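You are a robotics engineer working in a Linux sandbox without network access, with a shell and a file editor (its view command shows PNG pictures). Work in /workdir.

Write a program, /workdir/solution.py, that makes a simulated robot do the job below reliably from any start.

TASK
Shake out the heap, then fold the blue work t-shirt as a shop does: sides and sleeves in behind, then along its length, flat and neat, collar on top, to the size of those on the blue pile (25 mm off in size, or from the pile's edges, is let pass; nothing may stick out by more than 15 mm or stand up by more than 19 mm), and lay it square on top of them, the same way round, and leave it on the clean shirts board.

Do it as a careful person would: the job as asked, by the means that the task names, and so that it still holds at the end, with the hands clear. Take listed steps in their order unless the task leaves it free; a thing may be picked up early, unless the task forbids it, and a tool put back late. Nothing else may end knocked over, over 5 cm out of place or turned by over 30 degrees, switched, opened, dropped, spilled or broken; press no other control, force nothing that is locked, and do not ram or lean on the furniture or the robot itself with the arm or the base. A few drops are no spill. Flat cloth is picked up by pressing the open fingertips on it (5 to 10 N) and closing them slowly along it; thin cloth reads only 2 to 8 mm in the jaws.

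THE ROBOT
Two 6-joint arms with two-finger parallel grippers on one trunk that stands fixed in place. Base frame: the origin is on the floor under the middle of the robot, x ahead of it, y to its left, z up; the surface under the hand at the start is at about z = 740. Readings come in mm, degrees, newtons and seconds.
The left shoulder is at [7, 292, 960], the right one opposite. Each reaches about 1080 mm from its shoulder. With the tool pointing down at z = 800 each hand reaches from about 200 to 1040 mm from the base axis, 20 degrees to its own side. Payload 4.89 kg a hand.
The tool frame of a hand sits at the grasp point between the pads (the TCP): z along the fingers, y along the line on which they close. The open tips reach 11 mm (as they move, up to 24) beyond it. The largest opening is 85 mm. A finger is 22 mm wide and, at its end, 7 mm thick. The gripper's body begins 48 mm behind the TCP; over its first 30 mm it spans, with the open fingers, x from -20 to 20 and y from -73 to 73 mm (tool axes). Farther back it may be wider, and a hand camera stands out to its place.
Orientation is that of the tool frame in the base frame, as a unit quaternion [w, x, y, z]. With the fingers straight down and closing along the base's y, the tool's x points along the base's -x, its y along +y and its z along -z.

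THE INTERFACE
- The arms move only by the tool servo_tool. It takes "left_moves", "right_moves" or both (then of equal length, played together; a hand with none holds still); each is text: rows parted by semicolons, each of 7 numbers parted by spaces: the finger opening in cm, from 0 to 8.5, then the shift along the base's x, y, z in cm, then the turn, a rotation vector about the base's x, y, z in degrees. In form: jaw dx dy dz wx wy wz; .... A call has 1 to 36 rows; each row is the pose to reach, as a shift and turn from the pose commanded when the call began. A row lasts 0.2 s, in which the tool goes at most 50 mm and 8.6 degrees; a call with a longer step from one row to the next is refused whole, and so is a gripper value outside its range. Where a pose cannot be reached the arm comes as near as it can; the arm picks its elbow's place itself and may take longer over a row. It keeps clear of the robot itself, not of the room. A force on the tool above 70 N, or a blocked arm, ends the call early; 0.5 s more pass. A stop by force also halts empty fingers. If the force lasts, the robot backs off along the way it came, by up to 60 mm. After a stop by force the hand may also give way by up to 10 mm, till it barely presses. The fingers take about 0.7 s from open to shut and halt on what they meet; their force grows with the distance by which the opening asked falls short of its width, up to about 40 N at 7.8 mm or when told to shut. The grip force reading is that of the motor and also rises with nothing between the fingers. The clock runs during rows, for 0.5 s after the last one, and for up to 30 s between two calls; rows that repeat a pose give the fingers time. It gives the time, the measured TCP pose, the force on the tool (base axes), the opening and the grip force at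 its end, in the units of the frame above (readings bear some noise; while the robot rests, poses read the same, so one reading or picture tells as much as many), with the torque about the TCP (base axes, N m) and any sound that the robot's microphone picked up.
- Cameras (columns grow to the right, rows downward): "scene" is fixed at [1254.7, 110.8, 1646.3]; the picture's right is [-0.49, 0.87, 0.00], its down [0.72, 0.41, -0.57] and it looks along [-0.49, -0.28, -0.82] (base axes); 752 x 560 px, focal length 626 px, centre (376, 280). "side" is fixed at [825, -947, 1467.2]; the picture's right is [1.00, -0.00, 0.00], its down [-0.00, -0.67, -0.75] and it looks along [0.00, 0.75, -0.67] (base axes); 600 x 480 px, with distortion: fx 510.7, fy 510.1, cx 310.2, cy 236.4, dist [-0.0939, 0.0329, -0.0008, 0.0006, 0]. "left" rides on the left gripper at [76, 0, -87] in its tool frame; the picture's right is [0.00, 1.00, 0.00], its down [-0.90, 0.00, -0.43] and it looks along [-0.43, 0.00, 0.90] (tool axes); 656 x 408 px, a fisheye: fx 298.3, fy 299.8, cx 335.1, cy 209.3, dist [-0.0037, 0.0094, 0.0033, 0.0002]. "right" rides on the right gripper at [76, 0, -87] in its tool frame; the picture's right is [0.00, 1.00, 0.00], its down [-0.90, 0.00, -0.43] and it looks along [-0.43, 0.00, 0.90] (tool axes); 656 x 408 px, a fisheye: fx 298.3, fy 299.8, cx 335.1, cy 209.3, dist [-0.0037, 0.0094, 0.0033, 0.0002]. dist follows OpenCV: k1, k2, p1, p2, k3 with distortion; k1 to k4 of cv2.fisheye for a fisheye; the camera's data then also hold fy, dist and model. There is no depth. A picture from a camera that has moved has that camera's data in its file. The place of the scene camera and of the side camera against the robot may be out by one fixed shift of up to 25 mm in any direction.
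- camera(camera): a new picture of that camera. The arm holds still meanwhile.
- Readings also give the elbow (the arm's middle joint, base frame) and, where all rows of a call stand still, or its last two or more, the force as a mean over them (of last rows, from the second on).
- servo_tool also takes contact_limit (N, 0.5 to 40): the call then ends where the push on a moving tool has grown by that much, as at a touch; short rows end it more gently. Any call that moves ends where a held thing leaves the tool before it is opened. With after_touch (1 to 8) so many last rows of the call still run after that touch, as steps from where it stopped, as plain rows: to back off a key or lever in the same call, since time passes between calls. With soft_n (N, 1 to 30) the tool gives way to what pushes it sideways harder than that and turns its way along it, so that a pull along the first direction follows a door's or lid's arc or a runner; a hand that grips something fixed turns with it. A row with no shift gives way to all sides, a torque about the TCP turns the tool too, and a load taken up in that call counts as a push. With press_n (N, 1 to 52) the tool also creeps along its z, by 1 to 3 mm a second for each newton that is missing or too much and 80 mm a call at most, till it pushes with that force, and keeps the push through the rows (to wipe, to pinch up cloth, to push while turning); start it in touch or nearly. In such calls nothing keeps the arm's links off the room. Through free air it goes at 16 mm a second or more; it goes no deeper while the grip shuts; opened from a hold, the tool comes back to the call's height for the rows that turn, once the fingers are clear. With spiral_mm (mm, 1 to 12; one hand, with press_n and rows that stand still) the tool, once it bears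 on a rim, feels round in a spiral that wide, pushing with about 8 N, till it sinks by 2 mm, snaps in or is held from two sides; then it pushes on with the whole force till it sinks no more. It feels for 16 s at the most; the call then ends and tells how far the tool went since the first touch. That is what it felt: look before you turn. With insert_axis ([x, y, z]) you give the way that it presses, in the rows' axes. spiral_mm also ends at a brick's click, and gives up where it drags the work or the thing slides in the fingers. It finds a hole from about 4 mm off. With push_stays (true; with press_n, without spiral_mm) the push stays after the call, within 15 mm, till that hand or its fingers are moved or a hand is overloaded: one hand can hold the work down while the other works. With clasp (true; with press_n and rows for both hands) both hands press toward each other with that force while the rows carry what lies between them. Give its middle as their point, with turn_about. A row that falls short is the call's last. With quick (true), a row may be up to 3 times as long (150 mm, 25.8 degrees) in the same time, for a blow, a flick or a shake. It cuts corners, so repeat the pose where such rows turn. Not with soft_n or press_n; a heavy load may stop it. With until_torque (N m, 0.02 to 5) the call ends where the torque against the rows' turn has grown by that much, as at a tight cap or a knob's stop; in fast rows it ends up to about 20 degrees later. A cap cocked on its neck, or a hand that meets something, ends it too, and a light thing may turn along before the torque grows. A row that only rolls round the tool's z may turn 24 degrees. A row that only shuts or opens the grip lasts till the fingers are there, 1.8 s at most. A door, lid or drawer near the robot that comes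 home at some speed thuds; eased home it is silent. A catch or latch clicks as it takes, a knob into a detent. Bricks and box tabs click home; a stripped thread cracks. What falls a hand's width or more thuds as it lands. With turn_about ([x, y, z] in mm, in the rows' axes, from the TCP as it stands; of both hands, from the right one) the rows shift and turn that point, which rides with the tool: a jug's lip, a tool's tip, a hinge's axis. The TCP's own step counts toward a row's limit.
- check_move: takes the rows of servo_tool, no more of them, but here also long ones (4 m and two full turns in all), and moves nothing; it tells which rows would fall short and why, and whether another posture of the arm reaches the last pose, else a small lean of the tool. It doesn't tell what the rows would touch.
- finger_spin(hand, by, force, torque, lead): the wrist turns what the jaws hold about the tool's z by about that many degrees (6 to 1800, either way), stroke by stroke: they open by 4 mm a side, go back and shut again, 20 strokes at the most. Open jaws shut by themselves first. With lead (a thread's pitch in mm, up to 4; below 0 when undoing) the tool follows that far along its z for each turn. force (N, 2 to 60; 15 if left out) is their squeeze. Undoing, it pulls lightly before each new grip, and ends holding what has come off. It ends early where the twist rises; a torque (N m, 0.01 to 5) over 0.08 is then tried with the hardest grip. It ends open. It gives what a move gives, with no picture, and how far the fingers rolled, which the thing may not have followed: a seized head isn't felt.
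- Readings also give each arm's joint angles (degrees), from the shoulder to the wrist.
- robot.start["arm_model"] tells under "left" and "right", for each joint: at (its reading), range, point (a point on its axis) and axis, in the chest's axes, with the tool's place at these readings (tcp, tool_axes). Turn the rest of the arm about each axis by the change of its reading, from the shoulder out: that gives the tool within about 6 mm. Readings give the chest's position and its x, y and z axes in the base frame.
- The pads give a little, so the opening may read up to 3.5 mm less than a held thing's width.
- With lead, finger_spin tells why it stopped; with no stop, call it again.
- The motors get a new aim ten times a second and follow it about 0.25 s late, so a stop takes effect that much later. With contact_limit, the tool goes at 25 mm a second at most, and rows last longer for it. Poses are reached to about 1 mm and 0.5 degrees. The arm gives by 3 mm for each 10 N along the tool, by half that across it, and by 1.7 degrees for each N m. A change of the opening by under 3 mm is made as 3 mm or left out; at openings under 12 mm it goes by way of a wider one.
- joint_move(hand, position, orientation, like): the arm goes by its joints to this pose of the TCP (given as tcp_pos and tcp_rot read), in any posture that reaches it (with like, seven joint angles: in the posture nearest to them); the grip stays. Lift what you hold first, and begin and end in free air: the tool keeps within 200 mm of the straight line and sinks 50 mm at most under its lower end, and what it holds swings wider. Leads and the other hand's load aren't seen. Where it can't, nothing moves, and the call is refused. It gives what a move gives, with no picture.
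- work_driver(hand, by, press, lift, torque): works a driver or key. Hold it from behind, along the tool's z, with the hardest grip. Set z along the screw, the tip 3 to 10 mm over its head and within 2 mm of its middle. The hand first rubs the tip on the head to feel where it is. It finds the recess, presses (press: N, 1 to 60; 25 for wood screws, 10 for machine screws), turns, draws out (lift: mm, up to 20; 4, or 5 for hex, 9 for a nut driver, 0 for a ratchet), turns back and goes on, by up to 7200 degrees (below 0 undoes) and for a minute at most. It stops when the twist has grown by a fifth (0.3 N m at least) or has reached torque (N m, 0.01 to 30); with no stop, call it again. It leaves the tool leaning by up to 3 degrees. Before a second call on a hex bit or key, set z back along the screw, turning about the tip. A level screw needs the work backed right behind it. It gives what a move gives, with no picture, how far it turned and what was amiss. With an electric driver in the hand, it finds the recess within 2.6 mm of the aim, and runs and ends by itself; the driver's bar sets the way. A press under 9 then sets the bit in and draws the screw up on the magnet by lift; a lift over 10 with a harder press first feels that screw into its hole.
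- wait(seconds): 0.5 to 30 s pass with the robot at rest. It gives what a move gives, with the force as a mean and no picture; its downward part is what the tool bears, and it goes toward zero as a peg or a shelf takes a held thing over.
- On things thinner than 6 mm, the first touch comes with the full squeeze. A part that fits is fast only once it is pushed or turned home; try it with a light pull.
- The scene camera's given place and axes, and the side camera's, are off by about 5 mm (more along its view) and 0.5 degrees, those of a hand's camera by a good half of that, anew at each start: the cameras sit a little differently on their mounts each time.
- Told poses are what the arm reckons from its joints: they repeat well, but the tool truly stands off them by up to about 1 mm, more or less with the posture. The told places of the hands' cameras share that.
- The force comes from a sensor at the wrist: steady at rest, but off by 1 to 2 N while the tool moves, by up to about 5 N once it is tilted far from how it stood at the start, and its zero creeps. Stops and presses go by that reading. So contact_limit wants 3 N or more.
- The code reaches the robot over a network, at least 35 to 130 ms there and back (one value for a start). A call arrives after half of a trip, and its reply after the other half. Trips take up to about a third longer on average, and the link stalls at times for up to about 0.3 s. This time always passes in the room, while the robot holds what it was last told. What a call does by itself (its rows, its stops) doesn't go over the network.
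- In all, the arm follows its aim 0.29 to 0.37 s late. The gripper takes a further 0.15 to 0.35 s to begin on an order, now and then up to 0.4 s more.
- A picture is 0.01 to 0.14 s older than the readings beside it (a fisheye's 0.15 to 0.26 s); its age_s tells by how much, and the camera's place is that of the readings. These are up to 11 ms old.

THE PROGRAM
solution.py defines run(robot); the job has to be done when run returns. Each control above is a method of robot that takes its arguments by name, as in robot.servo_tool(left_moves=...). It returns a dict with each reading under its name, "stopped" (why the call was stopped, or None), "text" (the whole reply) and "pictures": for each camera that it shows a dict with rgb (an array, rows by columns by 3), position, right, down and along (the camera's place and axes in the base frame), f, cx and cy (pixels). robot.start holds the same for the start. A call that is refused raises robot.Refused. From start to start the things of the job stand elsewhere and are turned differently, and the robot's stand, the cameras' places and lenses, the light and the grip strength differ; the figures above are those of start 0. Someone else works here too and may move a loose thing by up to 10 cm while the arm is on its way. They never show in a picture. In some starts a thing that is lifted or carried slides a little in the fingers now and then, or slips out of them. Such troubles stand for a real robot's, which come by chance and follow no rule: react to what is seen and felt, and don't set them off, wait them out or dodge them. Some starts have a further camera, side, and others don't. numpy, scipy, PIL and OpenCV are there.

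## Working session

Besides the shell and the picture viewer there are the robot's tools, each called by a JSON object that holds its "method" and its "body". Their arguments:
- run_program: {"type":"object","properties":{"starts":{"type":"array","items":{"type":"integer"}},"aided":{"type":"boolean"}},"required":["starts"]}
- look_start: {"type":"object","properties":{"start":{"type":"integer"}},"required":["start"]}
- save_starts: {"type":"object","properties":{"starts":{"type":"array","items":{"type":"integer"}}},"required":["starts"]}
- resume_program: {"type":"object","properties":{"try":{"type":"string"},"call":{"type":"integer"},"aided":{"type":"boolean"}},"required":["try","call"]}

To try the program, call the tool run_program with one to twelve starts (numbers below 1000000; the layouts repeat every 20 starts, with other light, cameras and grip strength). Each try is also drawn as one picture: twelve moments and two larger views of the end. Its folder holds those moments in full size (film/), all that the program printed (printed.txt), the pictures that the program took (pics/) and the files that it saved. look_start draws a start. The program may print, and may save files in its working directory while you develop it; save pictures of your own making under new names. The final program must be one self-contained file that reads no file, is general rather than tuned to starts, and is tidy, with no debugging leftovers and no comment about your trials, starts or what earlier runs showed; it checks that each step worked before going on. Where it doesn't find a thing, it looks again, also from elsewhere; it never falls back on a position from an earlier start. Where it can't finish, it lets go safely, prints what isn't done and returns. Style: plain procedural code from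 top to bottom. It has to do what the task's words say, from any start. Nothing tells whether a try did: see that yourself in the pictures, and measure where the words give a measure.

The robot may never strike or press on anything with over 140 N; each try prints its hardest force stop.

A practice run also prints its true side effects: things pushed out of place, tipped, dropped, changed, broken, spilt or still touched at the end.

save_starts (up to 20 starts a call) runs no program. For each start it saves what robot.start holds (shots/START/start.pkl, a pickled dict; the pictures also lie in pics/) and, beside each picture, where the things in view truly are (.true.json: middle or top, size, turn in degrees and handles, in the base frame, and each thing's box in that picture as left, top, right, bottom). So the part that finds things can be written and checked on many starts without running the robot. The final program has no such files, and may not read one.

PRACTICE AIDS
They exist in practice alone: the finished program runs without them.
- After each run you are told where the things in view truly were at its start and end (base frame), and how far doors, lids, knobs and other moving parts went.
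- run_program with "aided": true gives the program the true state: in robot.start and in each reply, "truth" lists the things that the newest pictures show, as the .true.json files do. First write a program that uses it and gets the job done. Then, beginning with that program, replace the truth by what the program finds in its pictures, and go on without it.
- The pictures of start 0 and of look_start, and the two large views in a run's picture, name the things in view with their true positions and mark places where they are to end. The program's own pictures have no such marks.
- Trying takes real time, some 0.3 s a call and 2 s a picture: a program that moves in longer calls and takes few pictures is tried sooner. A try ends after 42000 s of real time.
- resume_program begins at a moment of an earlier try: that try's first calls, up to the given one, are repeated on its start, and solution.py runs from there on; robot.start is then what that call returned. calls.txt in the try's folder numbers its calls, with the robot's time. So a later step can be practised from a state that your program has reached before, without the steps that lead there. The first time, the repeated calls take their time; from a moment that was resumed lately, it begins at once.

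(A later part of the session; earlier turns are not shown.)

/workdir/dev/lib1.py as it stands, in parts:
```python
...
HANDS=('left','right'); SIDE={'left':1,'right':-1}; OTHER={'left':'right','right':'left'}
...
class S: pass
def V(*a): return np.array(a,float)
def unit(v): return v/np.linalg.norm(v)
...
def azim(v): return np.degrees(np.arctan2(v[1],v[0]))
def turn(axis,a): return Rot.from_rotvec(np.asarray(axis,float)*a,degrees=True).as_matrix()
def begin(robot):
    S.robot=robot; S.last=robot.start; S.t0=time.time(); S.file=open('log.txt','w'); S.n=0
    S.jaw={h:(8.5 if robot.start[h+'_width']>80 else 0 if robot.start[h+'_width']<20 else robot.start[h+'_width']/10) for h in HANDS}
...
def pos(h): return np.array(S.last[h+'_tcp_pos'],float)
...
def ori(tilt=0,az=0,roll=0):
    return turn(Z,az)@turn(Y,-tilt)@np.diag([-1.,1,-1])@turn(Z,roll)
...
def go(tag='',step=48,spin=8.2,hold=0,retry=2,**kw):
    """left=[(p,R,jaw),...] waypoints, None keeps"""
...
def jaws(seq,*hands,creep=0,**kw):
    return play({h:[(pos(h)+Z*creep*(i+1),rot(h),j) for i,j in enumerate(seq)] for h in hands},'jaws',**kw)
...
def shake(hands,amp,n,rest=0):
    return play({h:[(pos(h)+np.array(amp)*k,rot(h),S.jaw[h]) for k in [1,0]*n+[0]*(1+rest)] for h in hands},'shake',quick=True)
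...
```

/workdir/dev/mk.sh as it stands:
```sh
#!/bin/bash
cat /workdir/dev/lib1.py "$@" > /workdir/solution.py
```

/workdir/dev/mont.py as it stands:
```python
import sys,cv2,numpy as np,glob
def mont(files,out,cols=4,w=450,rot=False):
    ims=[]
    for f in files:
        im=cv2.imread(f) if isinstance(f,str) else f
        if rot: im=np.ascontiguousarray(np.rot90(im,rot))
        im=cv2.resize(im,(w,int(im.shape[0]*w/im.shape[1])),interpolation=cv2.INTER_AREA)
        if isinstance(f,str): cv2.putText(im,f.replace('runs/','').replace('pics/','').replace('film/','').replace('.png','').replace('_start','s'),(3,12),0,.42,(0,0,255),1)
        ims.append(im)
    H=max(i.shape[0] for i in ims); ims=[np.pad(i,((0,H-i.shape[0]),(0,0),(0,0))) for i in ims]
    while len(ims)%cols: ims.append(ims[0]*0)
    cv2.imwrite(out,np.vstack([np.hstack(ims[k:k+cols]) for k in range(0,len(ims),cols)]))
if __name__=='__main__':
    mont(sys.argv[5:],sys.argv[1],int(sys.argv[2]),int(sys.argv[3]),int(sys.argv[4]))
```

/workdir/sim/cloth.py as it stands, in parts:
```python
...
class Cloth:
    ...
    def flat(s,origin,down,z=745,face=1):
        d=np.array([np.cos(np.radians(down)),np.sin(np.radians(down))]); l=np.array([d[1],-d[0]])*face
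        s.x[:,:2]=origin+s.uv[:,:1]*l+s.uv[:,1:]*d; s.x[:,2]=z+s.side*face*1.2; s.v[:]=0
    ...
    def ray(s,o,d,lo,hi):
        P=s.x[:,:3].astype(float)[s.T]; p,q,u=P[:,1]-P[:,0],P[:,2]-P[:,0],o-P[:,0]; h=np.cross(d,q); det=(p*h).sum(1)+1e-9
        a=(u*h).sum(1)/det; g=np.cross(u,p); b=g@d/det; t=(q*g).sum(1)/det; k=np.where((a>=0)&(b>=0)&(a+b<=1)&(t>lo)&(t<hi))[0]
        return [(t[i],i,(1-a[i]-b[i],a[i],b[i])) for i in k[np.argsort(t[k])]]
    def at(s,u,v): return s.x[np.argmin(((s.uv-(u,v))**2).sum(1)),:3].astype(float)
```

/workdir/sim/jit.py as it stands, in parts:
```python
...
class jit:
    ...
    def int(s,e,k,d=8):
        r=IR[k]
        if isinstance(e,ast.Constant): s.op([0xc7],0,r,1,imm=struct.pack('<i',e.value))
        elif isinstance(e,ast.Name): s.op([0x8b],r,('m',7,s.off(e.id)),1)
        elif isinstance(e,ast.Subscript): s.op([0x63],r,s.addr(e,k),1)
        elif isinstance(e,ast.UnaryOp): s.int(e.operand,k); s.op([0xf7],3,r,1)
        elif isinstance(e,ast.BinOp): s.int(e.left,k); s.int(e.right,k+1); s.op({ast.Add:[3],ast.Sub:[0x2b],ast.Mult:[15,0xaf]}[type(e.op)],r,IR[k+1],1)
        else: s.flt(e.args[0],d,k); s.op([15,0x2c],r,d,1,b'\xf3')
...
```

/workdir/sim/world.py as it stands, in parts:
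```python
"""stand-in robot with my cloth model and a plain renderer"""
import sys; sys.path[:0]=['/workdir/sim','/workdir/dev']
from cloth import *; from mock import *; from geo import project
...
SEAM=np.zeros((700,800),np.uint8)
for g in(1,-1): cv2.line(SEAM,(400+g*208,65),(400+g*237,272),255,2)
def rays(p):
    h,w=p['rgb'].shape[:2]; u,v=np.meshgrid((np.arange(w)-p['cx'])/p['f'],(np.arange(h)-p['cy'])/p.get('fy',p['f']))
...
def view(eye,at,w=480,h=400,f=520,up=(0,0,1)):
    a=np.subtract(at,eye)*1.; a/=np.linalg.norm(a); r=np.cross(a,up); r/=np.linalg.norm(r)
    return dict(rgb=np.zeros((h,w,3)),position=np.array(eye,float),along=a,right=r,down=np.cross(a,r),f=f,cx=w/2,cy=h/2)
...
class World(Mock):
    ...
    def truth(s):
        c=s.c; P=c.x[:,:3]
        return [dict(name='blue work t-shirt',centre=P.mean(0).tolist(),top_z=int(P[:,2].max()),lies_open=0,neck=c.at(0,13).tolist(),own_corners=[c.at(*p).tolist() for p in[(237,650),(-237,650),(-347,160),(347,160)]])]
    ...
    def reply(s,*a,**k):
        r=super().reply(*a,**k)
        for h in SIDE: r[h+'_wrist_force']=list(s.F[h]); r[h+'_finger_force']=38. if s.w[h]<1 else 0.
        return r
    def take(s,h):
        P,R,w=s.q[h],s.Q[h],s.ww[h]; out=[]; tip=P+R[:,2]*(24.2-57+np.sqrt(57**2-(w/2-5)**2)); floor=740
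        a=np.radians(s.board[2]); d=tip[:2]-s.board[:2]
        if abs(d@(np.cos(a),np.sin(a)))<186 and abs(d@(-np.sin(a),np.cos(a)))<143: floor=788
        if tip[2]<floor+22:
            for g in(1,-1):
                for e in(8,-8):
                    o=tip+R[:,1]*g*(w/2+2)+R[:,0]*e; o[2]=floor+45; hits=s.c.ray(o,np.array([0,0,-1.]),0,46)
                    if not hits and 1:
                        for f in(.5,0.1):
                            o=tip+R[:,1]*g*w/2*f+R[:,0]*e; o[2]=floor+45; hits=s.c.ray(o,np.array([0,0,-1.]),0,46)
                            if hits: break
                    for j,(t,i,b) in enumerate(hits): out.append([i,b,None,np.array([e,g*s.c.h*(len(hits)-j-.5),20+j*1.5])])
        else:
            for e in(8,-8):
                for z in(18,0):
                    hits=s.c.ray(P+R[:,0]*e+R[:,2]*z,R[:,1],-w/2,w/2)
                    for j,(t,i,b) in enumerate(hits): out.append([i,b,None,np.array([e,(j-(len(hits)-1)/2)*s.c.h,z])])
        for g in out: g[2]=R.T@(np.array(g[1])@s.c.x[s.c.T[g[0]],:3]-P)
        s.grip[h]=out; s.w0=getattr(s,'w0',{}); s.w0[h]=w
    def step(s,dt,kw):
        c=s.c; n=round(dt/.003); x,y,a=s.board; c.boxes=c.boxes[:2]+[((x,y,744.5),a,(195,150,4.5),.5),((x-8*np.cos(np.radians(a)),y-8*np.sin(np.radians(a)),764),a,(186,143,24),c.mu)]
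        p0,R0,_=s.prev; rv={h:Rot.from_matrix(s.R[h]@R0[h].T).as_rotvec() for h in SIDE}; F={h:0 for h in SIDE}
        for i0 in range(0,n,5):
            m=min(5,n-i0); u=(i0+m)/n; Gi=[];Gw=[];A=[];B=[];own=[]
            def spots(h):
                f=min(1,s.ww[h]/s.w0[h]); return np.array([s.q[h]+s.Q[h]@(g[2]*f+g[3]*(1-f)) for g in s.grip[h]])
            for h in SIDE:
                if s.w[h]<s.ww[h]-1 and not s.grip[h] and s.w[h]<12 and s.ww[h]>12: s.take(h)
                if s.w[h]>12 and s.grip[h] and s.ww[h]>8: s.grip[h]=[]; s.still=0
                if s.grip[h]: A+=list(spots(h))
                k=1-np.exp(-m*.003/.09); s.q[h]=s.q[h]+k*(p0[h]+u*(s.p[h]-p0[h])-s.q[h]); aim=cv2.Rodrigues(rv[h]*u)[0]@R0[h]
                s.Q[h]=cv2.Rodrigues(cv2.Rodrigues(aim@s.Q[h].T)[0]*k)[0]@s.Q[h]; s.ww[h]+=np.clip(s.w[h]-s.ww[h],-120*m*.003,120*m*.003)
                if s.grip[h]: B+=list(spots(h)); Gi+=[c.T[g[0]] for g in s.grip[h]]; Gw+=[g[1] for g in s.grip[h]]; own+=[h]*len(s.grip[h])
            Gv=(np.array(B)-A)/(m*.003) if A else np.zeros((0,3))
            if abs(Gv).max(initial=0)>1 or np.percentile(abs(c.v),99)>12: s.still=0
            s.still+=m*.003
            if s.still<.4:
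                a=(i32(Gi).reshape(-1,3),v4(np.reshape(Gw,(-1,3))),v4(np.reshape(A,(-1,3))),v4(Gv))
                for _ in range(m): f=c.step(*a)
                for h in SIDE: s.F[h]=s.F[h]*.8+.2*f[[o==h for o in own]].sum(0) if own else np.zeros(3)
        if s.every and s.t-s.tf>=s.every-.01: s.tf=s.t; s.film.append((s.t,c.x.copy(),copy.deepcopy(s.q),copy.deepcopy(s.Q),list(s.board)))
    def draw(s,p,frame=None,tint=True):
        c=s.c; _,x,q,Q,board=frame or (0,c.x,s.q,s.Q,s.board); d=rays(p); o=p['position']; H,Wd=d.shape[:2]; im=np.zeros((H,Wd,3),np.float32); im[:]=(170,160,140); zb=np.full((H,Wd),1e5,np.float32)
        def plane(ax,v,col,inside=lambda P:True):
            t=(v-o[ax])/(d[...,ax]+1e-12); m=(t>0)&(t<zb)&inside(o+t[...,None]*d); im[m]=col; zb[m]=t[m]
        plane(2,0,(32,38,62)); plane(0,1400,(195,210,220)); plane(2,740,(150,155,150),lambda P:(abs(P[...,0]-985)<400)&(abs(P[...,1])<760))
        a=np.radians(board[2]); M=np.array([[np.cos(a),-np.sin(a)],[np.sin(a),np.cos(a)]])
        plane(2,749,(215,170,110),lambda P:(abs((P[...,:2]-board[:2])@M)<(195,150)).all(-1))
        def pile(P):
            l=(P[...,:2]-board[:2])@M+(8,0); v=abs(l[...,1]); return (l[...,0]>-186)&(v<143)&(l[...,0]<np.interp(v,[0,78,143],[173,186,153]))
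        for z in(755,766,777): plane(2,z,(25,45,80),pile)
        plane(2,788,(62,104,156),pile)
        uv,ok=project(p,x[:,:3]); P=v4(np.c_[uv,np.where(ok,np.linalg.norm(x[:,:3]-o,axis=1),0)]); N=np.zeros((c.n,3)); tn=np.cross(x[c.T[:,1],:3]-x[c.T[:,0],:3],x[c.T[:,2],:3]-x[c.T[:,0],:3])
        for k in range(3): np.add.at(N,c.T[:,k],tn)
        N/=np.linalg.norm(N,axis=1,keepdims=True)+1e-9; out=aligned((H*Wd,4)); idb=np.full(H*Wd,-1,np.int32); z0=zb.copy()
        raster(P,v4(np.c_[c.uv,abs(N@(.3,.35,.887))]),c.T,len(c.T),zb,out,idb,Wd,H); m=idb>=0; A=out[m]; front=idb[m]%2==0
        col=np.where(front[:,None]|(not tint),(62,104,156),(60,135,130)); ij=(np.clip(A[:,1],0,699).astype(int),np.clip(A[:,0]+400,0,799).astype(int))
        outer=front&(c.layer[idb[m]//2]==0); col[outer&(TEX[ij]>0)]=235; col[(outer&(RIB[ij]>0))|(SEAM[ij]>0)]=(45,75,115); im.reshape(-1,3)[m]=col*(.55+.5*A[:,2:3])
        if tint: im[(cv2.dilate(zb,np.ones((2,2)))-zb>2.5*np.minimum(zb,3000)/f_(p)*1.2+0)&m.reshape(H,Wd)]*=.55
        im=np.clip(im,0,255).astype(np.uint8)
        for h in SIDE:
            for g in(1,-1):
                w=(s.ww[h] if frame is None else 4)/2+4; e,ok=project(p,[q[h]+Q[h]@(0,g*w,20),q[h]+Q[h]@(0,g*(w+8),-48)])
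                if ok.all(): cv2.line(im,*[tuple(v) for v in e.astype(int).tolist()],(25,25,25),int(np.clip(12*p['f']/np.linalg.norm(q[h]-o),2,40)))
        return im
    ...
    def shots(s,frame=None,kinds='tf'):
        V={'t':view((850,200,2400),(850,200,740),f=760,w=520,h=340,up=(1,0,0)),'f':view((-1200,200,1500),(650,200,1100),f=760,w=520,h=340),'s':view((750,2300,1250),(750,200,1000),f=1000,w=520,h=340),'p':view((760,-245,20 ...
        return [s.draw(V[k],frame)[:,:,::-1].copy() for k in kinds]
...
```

View /workdir/v/m.png

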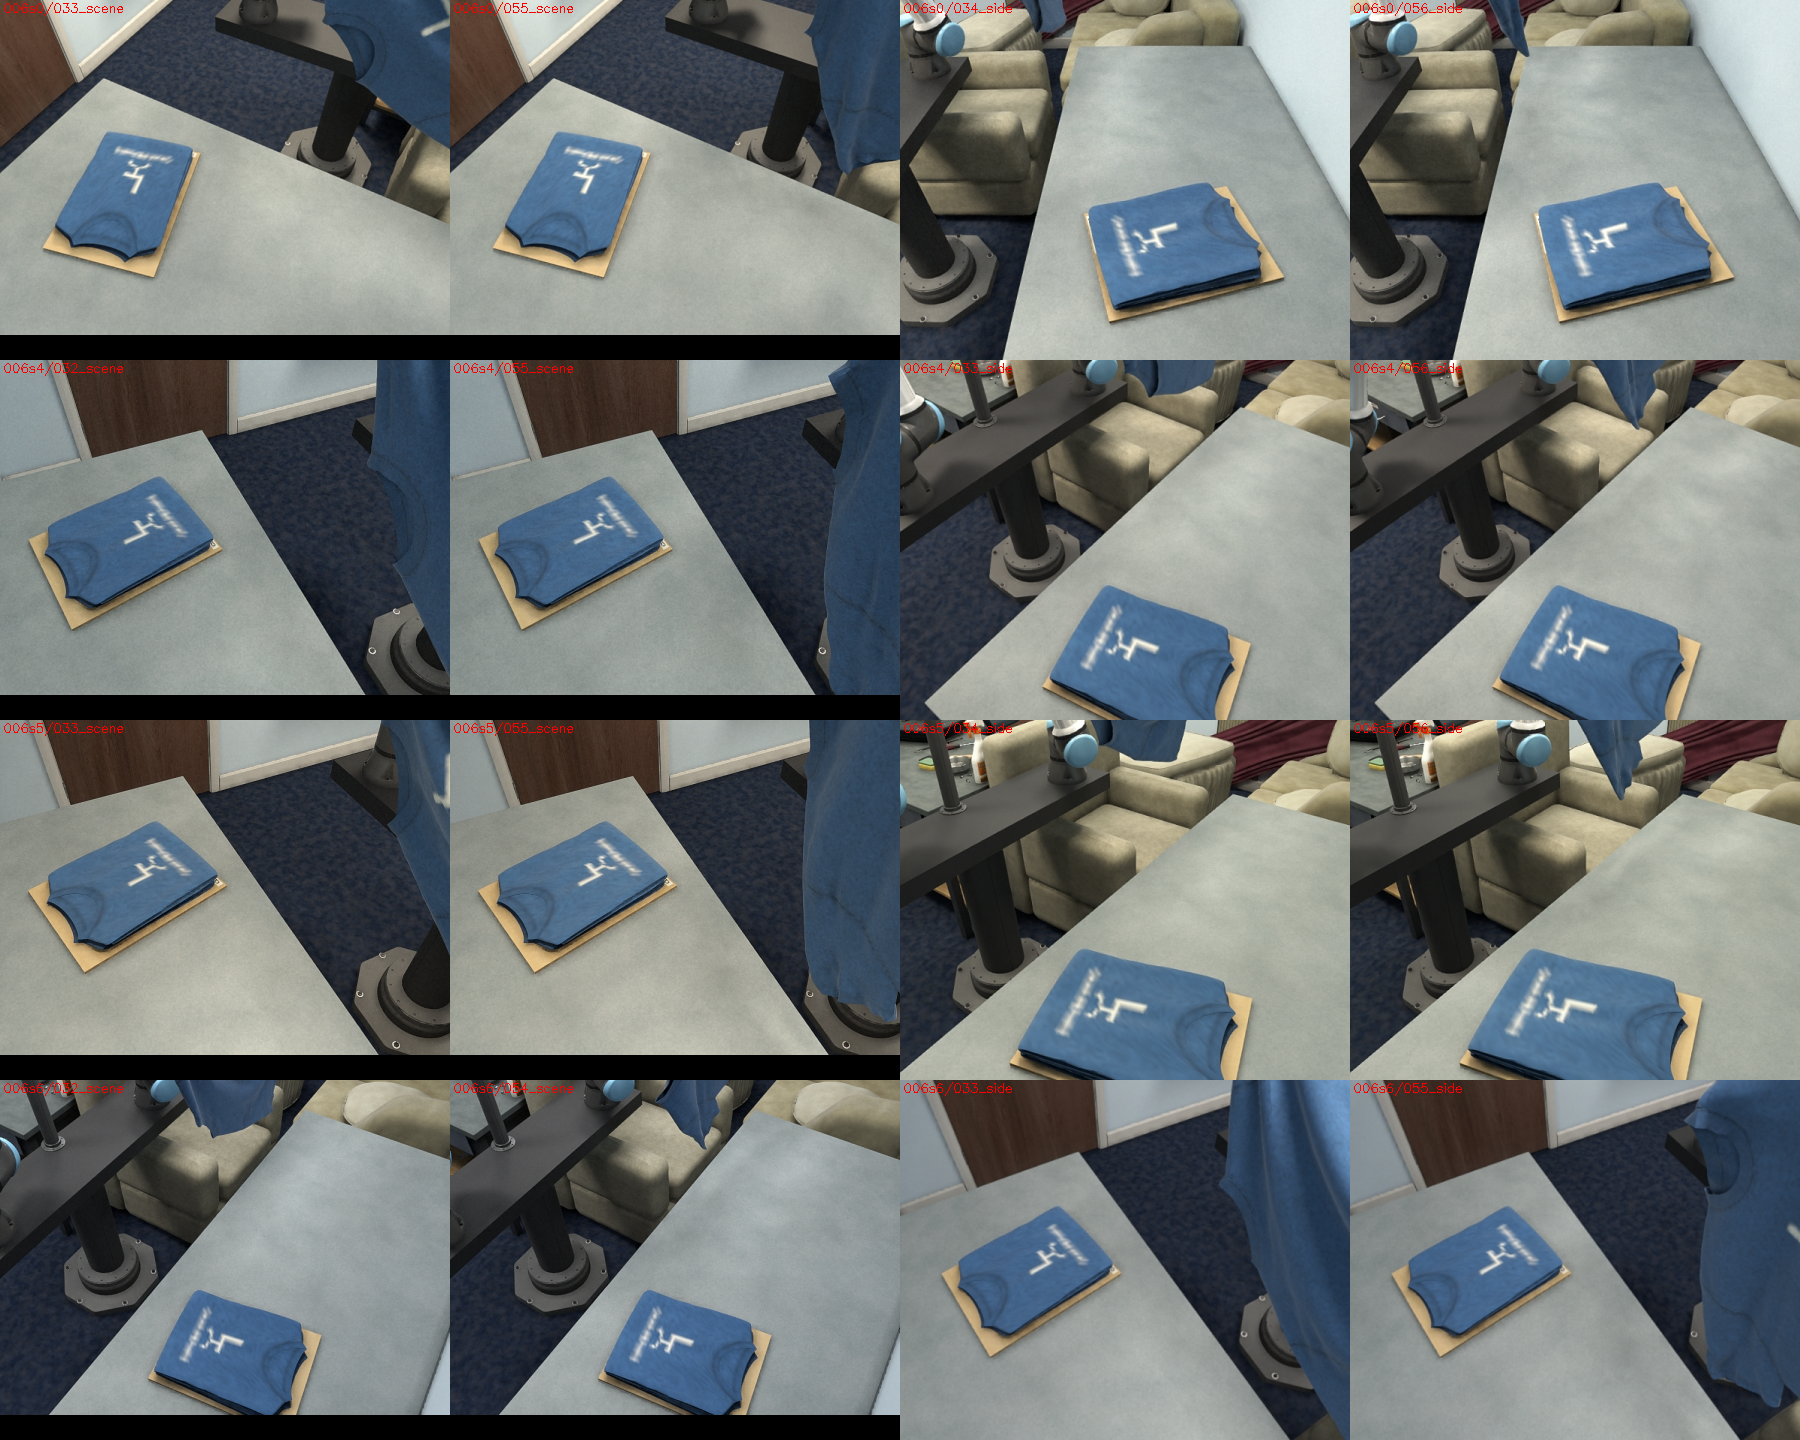

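```bash
cd /workdir; rm -f v/m*.png; sed -i "s/^W=World/def corners(): return np.array(truth()['own_corners'],float)\nW=World/" /tmp/t1.py
(python3 /tmp/t1.py 1 2>&1 | grep -v WARN| cut -c1-200 &  python3 /tmp/t1.py 2 2>&1 | grep -v WARN | cut -c1-200; wait); python3 dev/mont.py v/m.png 1 1400 0 v/m1.png v/m2.png
```

```text
605 0.00030000000000000003
[[ 583.  284. 1136.]
 [ 577.  574. 1447.]
 [ 551.  418.  986.]
 [ 587. -101. 1432.]] {'left': array([-3.68260063e-04, -9.98983055e-01, -8.42295459e-01]), 'right': array([-0.00946567,  1.0016772 , -0.82410738])} 8.300000000000004 12.335304737091064
[[ 808.  286.  741.]
 [1008.  551.  839.]
 [ 581.  376.  726.]
 [1020.  -90.  741.]] {'left': array([-0.40990167,  0.26950826, -0.00606211]), 'right': array([-1.09427901e-08, -1.32010712e-09, -1.03291350e-08])} 14.099999999999987 19.765828847885132 493
1144 0.00030000000000000003
[[ 636.  293. 1141.]
 [ 590.  577. 1441.]
 [ 565.  418.  985.]
 [ 587. -102. 1431.]] {'left': array([-0.01759471, -1.01112931, -0.83794717]), 'right': array([ 0.01530731,  1.01359663, -0.82635647])} 8.300000000000004 34.85538029670715
[[ 849.  305.  741.]
 [1004.  553.  845.]
 [ 581.  407.  740.]
 [1025.  -81.  759.]] {'left': array([-0.05921722,  0.2545052 , -0.16690148]), 'right': array([-1.36801862e-09,  9.92974614e-10, -1.47031662e-08])} 14.099999999999987 58.67369318008423 6591
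```

View /workdir/v/m.png

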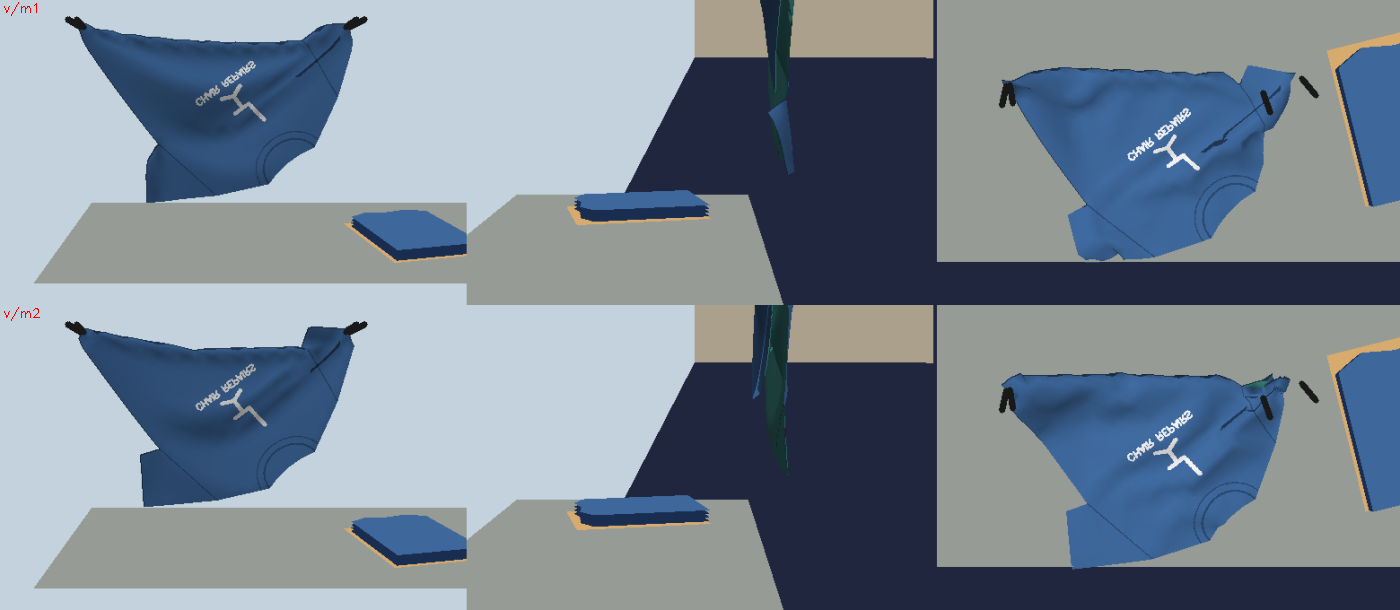

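```bash
cd /workdir
sed -i 's/np.clip(A\[:,0\]+400,0,799)/np.clip(400-A[:,0],0,799)/' sim/world.py
cat > sim/x.py <<'E'
import sys,time,os; sys.path[:0]=['/workdir/sim','/workdir/dev']; os.chdir('/tmp')
from world import *; from mont import mont
def put(W,h,p,R,w):
    W.p[h]=np.array(p,float); W.q[h]=W.p[h].copy(); W.R[h]=R; W.Q[h]=R.copy(); W.w[h]=W.ww[h]=w; W.roll.pop(h,0)
KEYS='p q R Q w ww grip w0 board t'.split()
def save(W,f): pickle.dump((W.c.x.copy(),{k:getattr(W,k,{}) for k in KEYS}),open(f'/tmp/{f}.pkl','wb'))
def load(W,f):
    x,d=pickle.load(open(f'/tmp/{f}.pkl','rb')); W.c.x[:]=x; W.c.v[:]=0; W.still=0; W.roll={}
    for k in d: setattr(W,k,d[k])
def label(ims,t):
    cv2.putText(ims[0],str(t),(5,40),0,.6,(0,0,255),1); return ims
E
cat > /tmp/t2.py <<'E'
exec(open('/workdir/sim/x.py').read()); exec(open('/workdir/dev/lib1.py').read())
def corners(): return np.array(truth()['own_corners'],float)
def sync(): S.last=W.reply(); S.jaw={h:W.w[h]/10 for h in HANDS}
NL=int(sys.argv[1]); W=World(12,layers=NL); begin(W); ims=[]
W.c.flat((1000,0),90); put(W,'left',(780,632,764),ori(0,45),20); put(W,'right',(1345,185,764),ori(0,45),20); sync()
jaws([0,0],'left','right')
go(step=60,left=[((700,590,1450),ori(70,-10)),((560,590,1450),)],right=[((1150,100,1450),ori(70,20)),((560,-100,1450),)],retry=0)
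shake(HANDS,[0,0,-100],2,rest=4)
# mirror in x so the hem flap faces the robot
W.c.x[:,0]=2*580-W.c.x[:,0]; W.c.v[:]=0
for h in HANDS:
    for g in W.grip[h]: g[3]=g[2]=W.Q[h].T@(np.array(g[1])@W.c.x[W.c.T[g[0]],:3]-W.q[h])
z0=740+461;yl=590;yr=-100
go('lay',step=45,retry=0,left=[(V(620,yl,z0+10),),(V(690,yl,z0-60),),(V(980,yl,z0-350),ori(55,10)),(V(990,yl-30,850),ori(45,10))],right=[(V(620,yr,z0+10),),(V(690,yr,z0-60),),(V(980,yr,z0-350),ori(55,20)),(V(990,yr+30,850),ori(45,20))])
jaws([8.5]*3,'right'); save(W,f'diag{NL}'); ims+=W.shots(kinds='t')
for D in (655,560):
    load(W,f'diag{NL}'); p=W.c.at(-190,70); inw=unit(pos('left')-p); a=azim(inw); put(W,'right',(p[0],p[1],764),ori(0,a),40); sync(); jaws([0,0,0],'right'); R2=ori(0,90)
    go('side',step=60,retry=0,left=[(V(800,680,1100),ori(55,-20)),(V(600,680,1480),ori(70,-20))],right=[(V(680,120,1100),turn(Y,-30)@R2),(V(600,680-D,1480),turn(Y,-55)@R2)])
    shake(HANDS,[0,0,-80],2,rest=2); ims+=label(W.shots(kinds='f'),D); print(D,corners().round().tolist(),W.F)
    z0=740+540; yl=680; yr=680-D
    go('lay',step=45,retry=0,left=[(V(600,yl,z0+10),),(V(1020,yl,z0-410),ori(45,0)),(V(1030,yl,820),)],right=[(V(600,yr,z0+10),),(V(1020,yr,z0-410),),(V(1030,yr,820),)])
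    jaws([8.5]*4,'left','right'); ims+=W.shots(kinds='t')
mont(ims,f'/workdir/v/m{NL}.png',5,520)
E
rm -f v/m*.png; (python3 /tmp/t2.py 1 2>&1 | grep -v WARN| cut -c1-250 &  python3 /tmp/t2.py 2 2>&1 | grep -v WARN | cut -c1-250; wait); python3 dev/mont.py v/m.png 1 1900 0 v/m1.png v/m2.png
```

```text
655 [[660.0, 600.0, 1093.0], [634.0, 671.0, 1476.0], [517.0, 124.0, 1411.0], [620.0, 212.0, 1011.0]] {'left': array([ -0.21719292, -26.92236765,  -0.84377433]), 'right': array([ 0.26355837, 26.94957037, -0.82887407])}
560 [[739.0, 553.0, 1183.0], [634.0, 667.0, 1477.0], [483.0, 197.0, 1446.0], [653.0, 212.0, 985.0]] {'left': array([ 0.02865352, -7.47562918, -0.80236011]), 'right': array([-0.03271376,  7.45678304, -0.86470286])}
655 [[660.0, 611.0, 1074.0], [609.0, 686.0, 1468.0], [589.0, 130.0, 1353.0], [636.0, 155.0, 1042.0]] {'left': array([ -0.23383452, -24.21505304,  -0.84855834]), 'right': array([ 0.21285339, 24.21288603, -0.79830316])}
560 [[849.0, 510.0, 1214.0], [616.0, 688.0, 1481.0], [594.0, 207.0, 1338.0], [661.0, 217.0, 1020.0]] {'left': array([-0.03388257, -4.88542625, -0.75485209]), 'right': array([ 0.00895912,  4.88673661, -0.91358991])}
```

View /workdir/v/m.png

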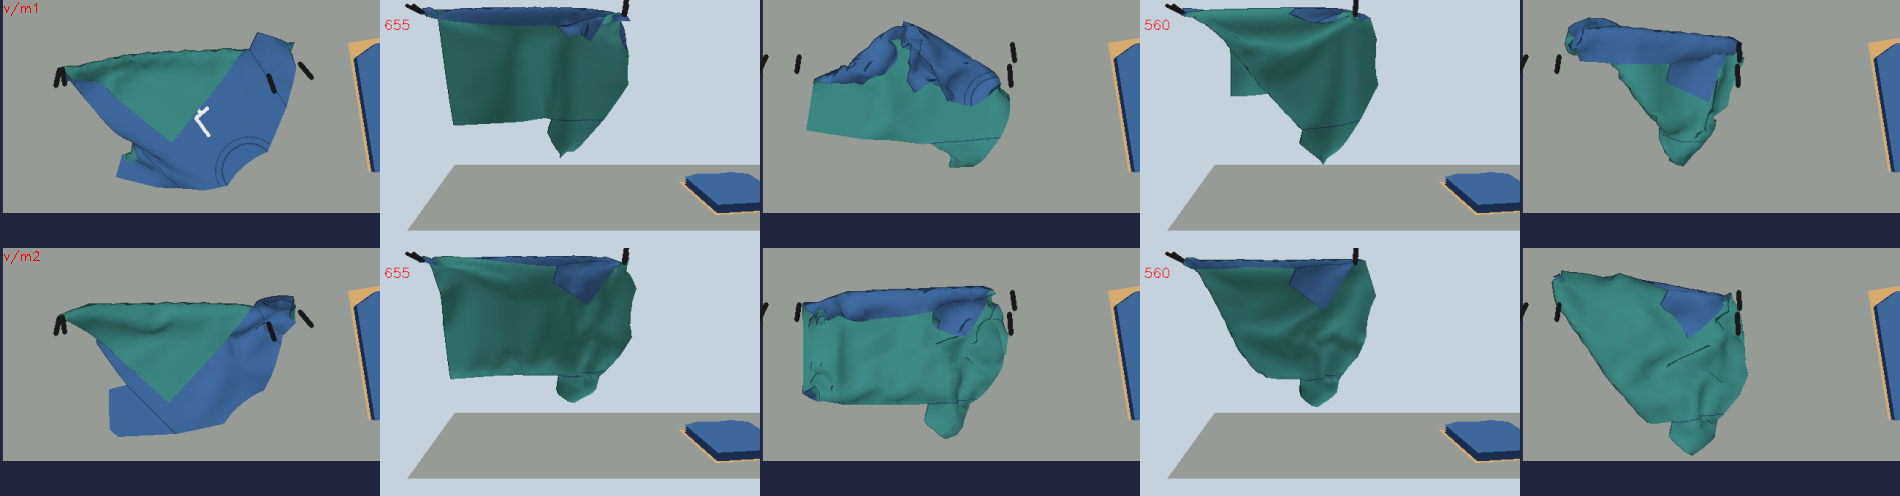

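```bash
cd /workdir; cat >> sim/x.py <<'E'
def corners(): return np.array(truth()['own_corners'],float)
def sync(): S.last=W.reply(); S.jaw={h:W.w[h]/10 for h in HANDS}
def measure(W):
    P=W.c.x[:,:3].astype(float); (c,(a,b),ang)=cv2.minAreaRect(P[:,:2].astype(np.float32)); z=P[:,2]
    return f'rect {a:.0f}x{b:.0f} @{c[0]:.0f},{c[1]:.0f} ang {ang:.0f} x {P[:,0].min():.0f}..{P[:,0].max():.0f} y {P[:,1].min():.0f}..{P[:,1].max():.0f} z {z.min():.0f}..{z.max():.0f}'
def under(W):
    x=W.c.x.copy(); z0=x[:,2].min(); c=(x[:,:2].max(0)+x[:,:2].min(0))/2; x[:,2]=1400-(x[:,2]-z0); x[:,0]=2*c[0]-x[:,0]
    return W.draw(view((*c,2700),(*c,1400),f=900,w=520,h=340,up=(1,0,0)),(0,x,{h:np.zeros(3) for h in SIDE},W.Q,W.board))[:,:,::-1].copy()
def over(W):
    x=W.c.x; c=(x[:,:2].max(0)+x[:,:2].min(0))/2
    return W.draw(view((*c,2040),(*c,740),f=900,w=520,h=340,up=(1,0,0)))[:,:,::-1].copy()
E
cat > /tmp/t3.py <<'E'
exec(open('/workdir/sim/x.py').read()); exec(open('/workdir/dev/lib1.py').read())
NL=int(sys.argv[1]); W=World(12,layers=NL); begin(W); ims=[]
W.c.flat((900,-60),90); R0=ori(0,90); yr,yl=-60+52,-60+632
put(W,'left',(757,yl,764),R0,36); put(W,'right',(757,yr,764),R0,36); sync(); jaws([0,0,0],'left','right')
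def both(pts,**k): go(retry=0,left=[(V(x,yl,740+z),turn(Y,-t)@R0) for x,z,t in pts],right=[(V(x,yr,740+z),turn(Y,-t)@R0) for x,z,t in pts],**k)
both([(770,120,0),(800,300,20),(720,540,30),(677,540,30)],hold=3); ims+=W.shots(kinds='fs'); print(corners().round().tolist(),W.F)
both([(677,525,30),(925,290,30)]); ims+=W.shots(kinds='s')
both([(840,250,10),(640,50,0),(620,26,0)]); jaws([3]*3,'left','right'); both([(620,120,0)]); ims+=[over(W),under(W)]; print(measure(W)); save(W,f'strip{NL}')
W.board=[750,-245,0]; P=W.c.x; y0=P[:,1].min(); yp=y0+372; m=abs(P[:,1]-yp)<20; xa,xb=P[m,0].min()+14,P[m,0].max()-14; D=xb-xa
R0=ori(0,0); put(W,'left',(xb,yp,766),R0,36); put(W,'right',(xa,yp,766),R0,36); sync(); jaws([0,0,0],'left','right')
def pair(pts,**k): go(retry=0,**{h:[(V(x,y,740+z)+turn(Z,a)@X*SIDE[h]*D/2,turn(Y,-t)@turn(Z,a)@R0) for x,y,z,a,t in pts] for h in HANDS},**k)
xm=(xa+xb)/2
pair([(xm,yp,300,0,0),(xm,yp-30,460,0,0),(800,0,460,45,0),(900,-245,460,90,30),(950,-245,460,90,30)],hold=5,step=40); ims+=W.shots(kinds='s')+[W.draw(view((2000,-245,1200),(950,-245,1000),f=600,w=520,h=340))[:,:,::-1]*0+W.draw(view((0,-245,1200),(950,-245,1000),f=600,w=520,h=340))[:,:,::-1]]
pair([(950,-245,435,90,30),(620,-245,110,90,30),(548,-245,75,90,45)],step=40); ims+=W.shots(kinds='s'); jaws([3]*3,'left','right'); pair([(480,-245,150,90,45)]); ims+=[over(W),under(W)]; print(measure(W))
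mont(ims,f'/workdir/v/m{NL}.png',5,520)
E
rm -f v/m*.png; (python3 /tmp/t3.py 1 2>&1 | grep -v WARN| cut -c1-250 &  python3 /tmp/t3.py 2 2>&1 | grep -v WARN | cut -c1-250; wait); python3 dev/mont.py v/m.png 1 1900 0 v/m1.png v/m2.png
```

```text
[[713.0, 585.0, 905.0], [742.0, 581.0, 1222.0], [667.0, 196.0, 1270.0], [723.0, 104.0, 793.0]] {'left': array([ 0.01493521, -4.4462917 , -0.75919627]), 'right': array([ 0.05282281,  4.45059183, -0.90236816])}
rect 556x340 @692,266 ang 80 x 508..898 y -9..560 z 696..847
rect 440x365 @680,-223 ang 84 x 488..872 y -445..-15 z 741..904
[[685.0, 582.0, 928.0], [709.0, 579.0, 1268.0], [563.0, 131.0, 1347.0], [726.0, 95.0, 817.0]] {'left': array([ 0.04455386, -5.01869732, -0.82331875]), 'right': array([ 0.00711038,  4.96679431, -0.9283633 ])}
rect 596x340 @646,284 ang 88 x 471..818 y -13..576 z 663..887
rect 460x391 @720,-256 ang 35 x 471..980 y -434..-42 z 741..922
```

View /workdir/v/m.png

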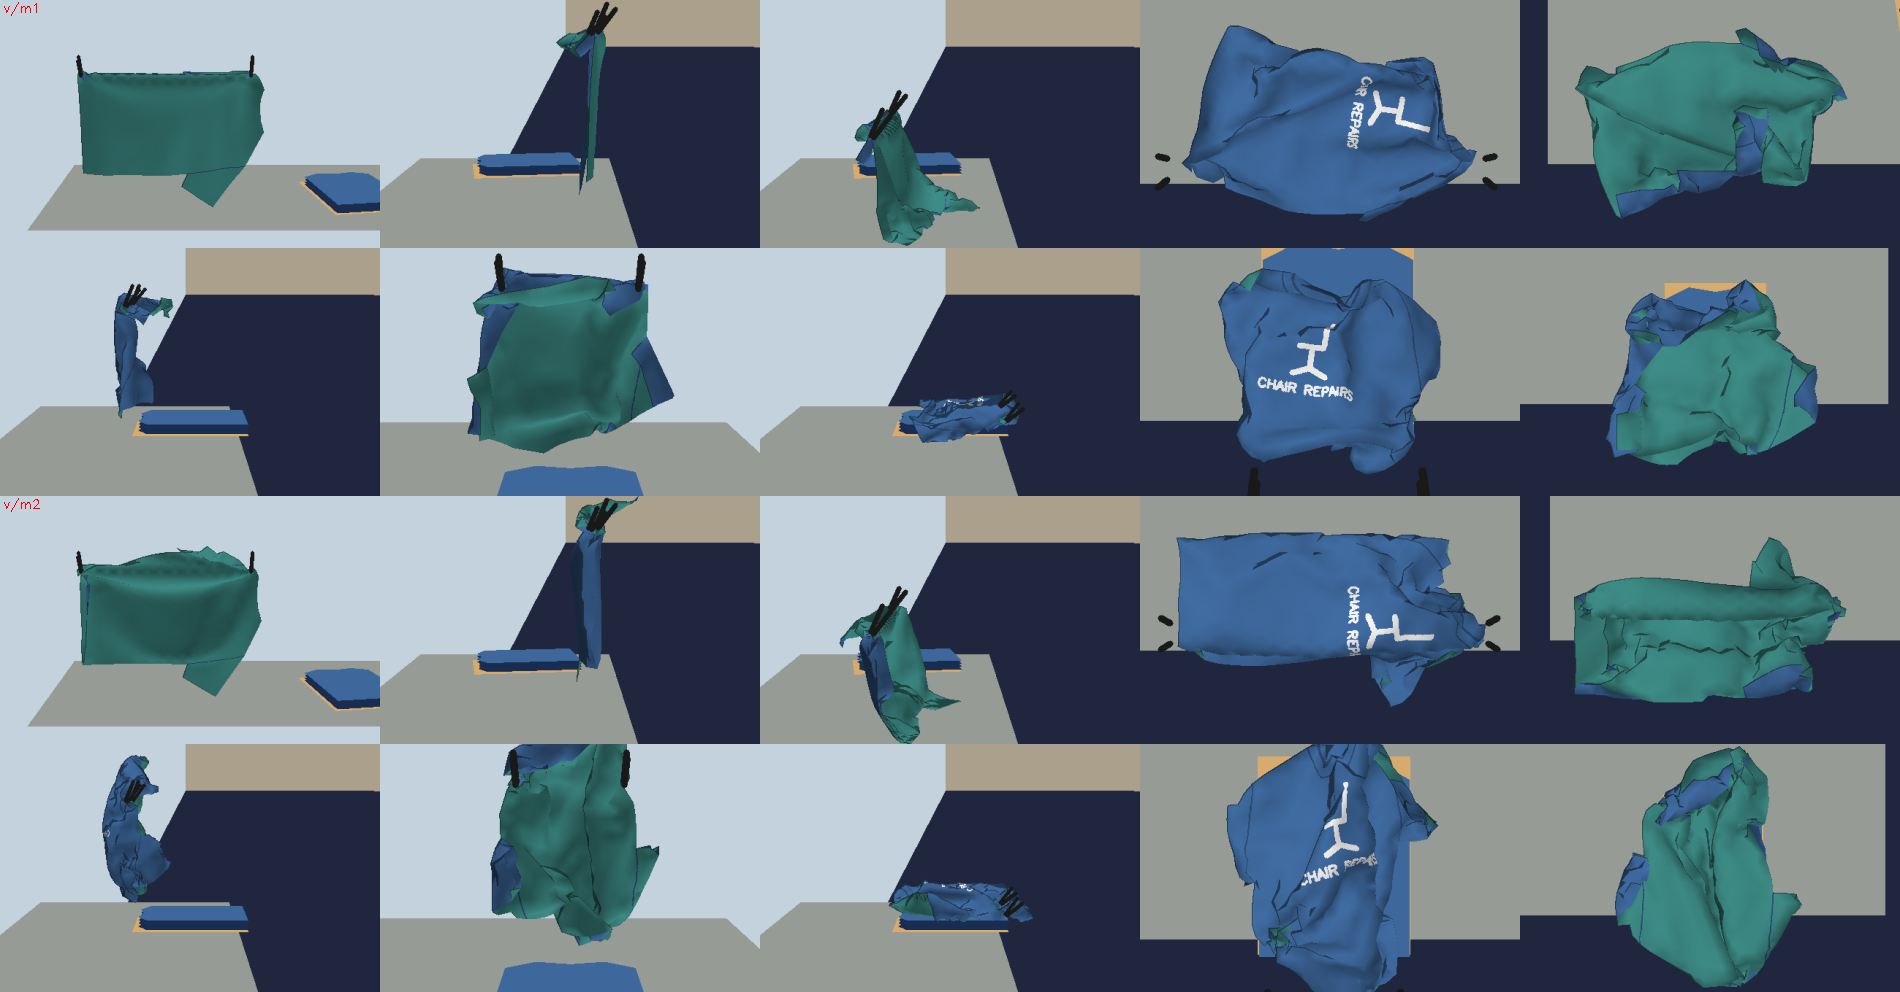

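```bash
cd /workdir; cat > /tmp/t4.py <<'E'
exec(open('/workdir/sim/x.py').read()); exec(open('/workdir/dev/lib1.py').read())
kw=eval(sys.argv[2]); W=World(12,**kw); begin(W); ims=[]
W.c.flat((1000,-60),90); R0=ori(0,90); yr,yl=-60+52,-60+632
put(W,'left',(857,yl,764),R0,36); put(W,'right',(857,yr,764),R0,36); sync(); jaws([0,0,0],'left','right')
def both(pts,**k): go(retry=0,left=[(V(x,yl,740+z),turn(Y,-t)@R0) for x,z,t in pts],right=[(V(x,yr,740+z),turn(Y,-t)@R0) for x,z,t in pts],**k)
for p in [(857,25,0),(870,120,0),(900,300,0),(850,540,0),(850,541,0)]:
    both([p],hold=2); ims+=[W.draw(view((300,-700,1100+p[1]/2),(850,200,700+p[1]*.8),f=800,w=520,h=400))[:,:,::-1].copy()]; print(W.F['left'].round(1),W.c.nc,abs(W.c.v).max().round(),end='; ')
print(); mont(label(ims,sys.argv[2]),f'/workdir/v/m{sys.argv[1]}.png',5,520)
E
rm -f v/m*.png; (python3 /tmp/t4.py 1 "{}" 2>&1 | grep -v WARN| cut -c1-250 &  python3 /tmp/t4.py 2 "dict(ks=100)" 2>&1 | grep -v WARN | cut -c1-250; wait); python3 dev/mont.py v/m.png 1 1700 0 v/m1.png v/m2.png
```

```text
[-0.  -4.6 -0.8] 144 115.0; 
[-0.  -1.2 -0.8] 99 143.0; 
```

View /workdir/v/m.png

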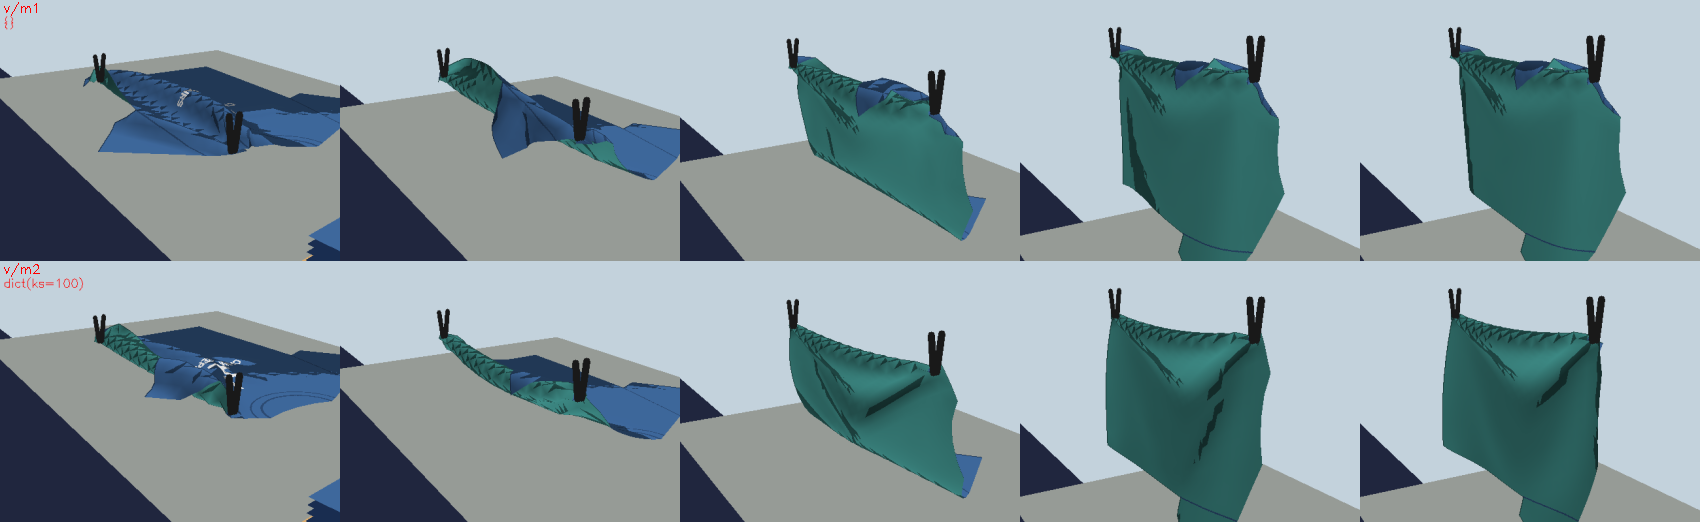

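```bash
cd /workdir; python3 - <<'E'
s=open('sim/world.py').read()
a=s.index("            for g in(1,-1):\n                for e in(8,-8):"); b=s.index("        else:\n            for e in(8,-8):")
s=s[:a]+'''            for e in(8,-8):
                for f in(0,.8,-.8):
                    o=tip+R[:,1]*f*w/2+R[:,0]*e; o[2]=floor+45; hits=s.c.ray(o,np.array([0,0,-1.]),0,46)
                    for j,(t,i,b) in enumerate(hits):
                        up=s.c.h*(len(hits)-j-.5); out.append([i,b,None,np.array([e,np.sign(f)*(up+3),20-(w*.36+up if f==0 else 0)])])
'''+s[b:]
s=s.replace("f=min(1,s.ww[h]/s.w0[h]); return np.array([s.q[h]+s.Q[h]@(g[2]*f+g[3]*(1-f)) for g in s.grip[h]])","f=min(1,s.ww[h]/s.w0[h]); f=np.array([f,f,1-np.sqrt(1-f*f)]); return np.array([s.q[h]+s.Q[h]@(g[2]*f+g[3]*(1-f)) for g in s.grip[h]])")
s=s.replace("s.ww[h]+=np.clip(s.w[h]-s.ww[h],-120*m*.003,120*m*.003)","s.ww[h]+=np.clip(s.w[h]-s.ww[h],-(60 if s.grip[h] else 120)*m*.003,120*m*.003)")
open('sim/world.py','w').write(s)
E
rm -f v/m*.png; (python3 /tmp/t4.py 1 "{}" 2>&1 | grep -v WARN| cut -c1-250 &  python3 /tmp/t4.py 2 "dict(ks=150)" 2>&1 | grep -v WARN | cut -c1-250; wait); python3 dev/mont.py v/m.png 1 1700 0 v/m1.png v/m2.png
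```

```text
[-0.  -1.  -0.8] 13 135.0; 
[ 0.  -2.1 -0.8] 11 133.0; 
```

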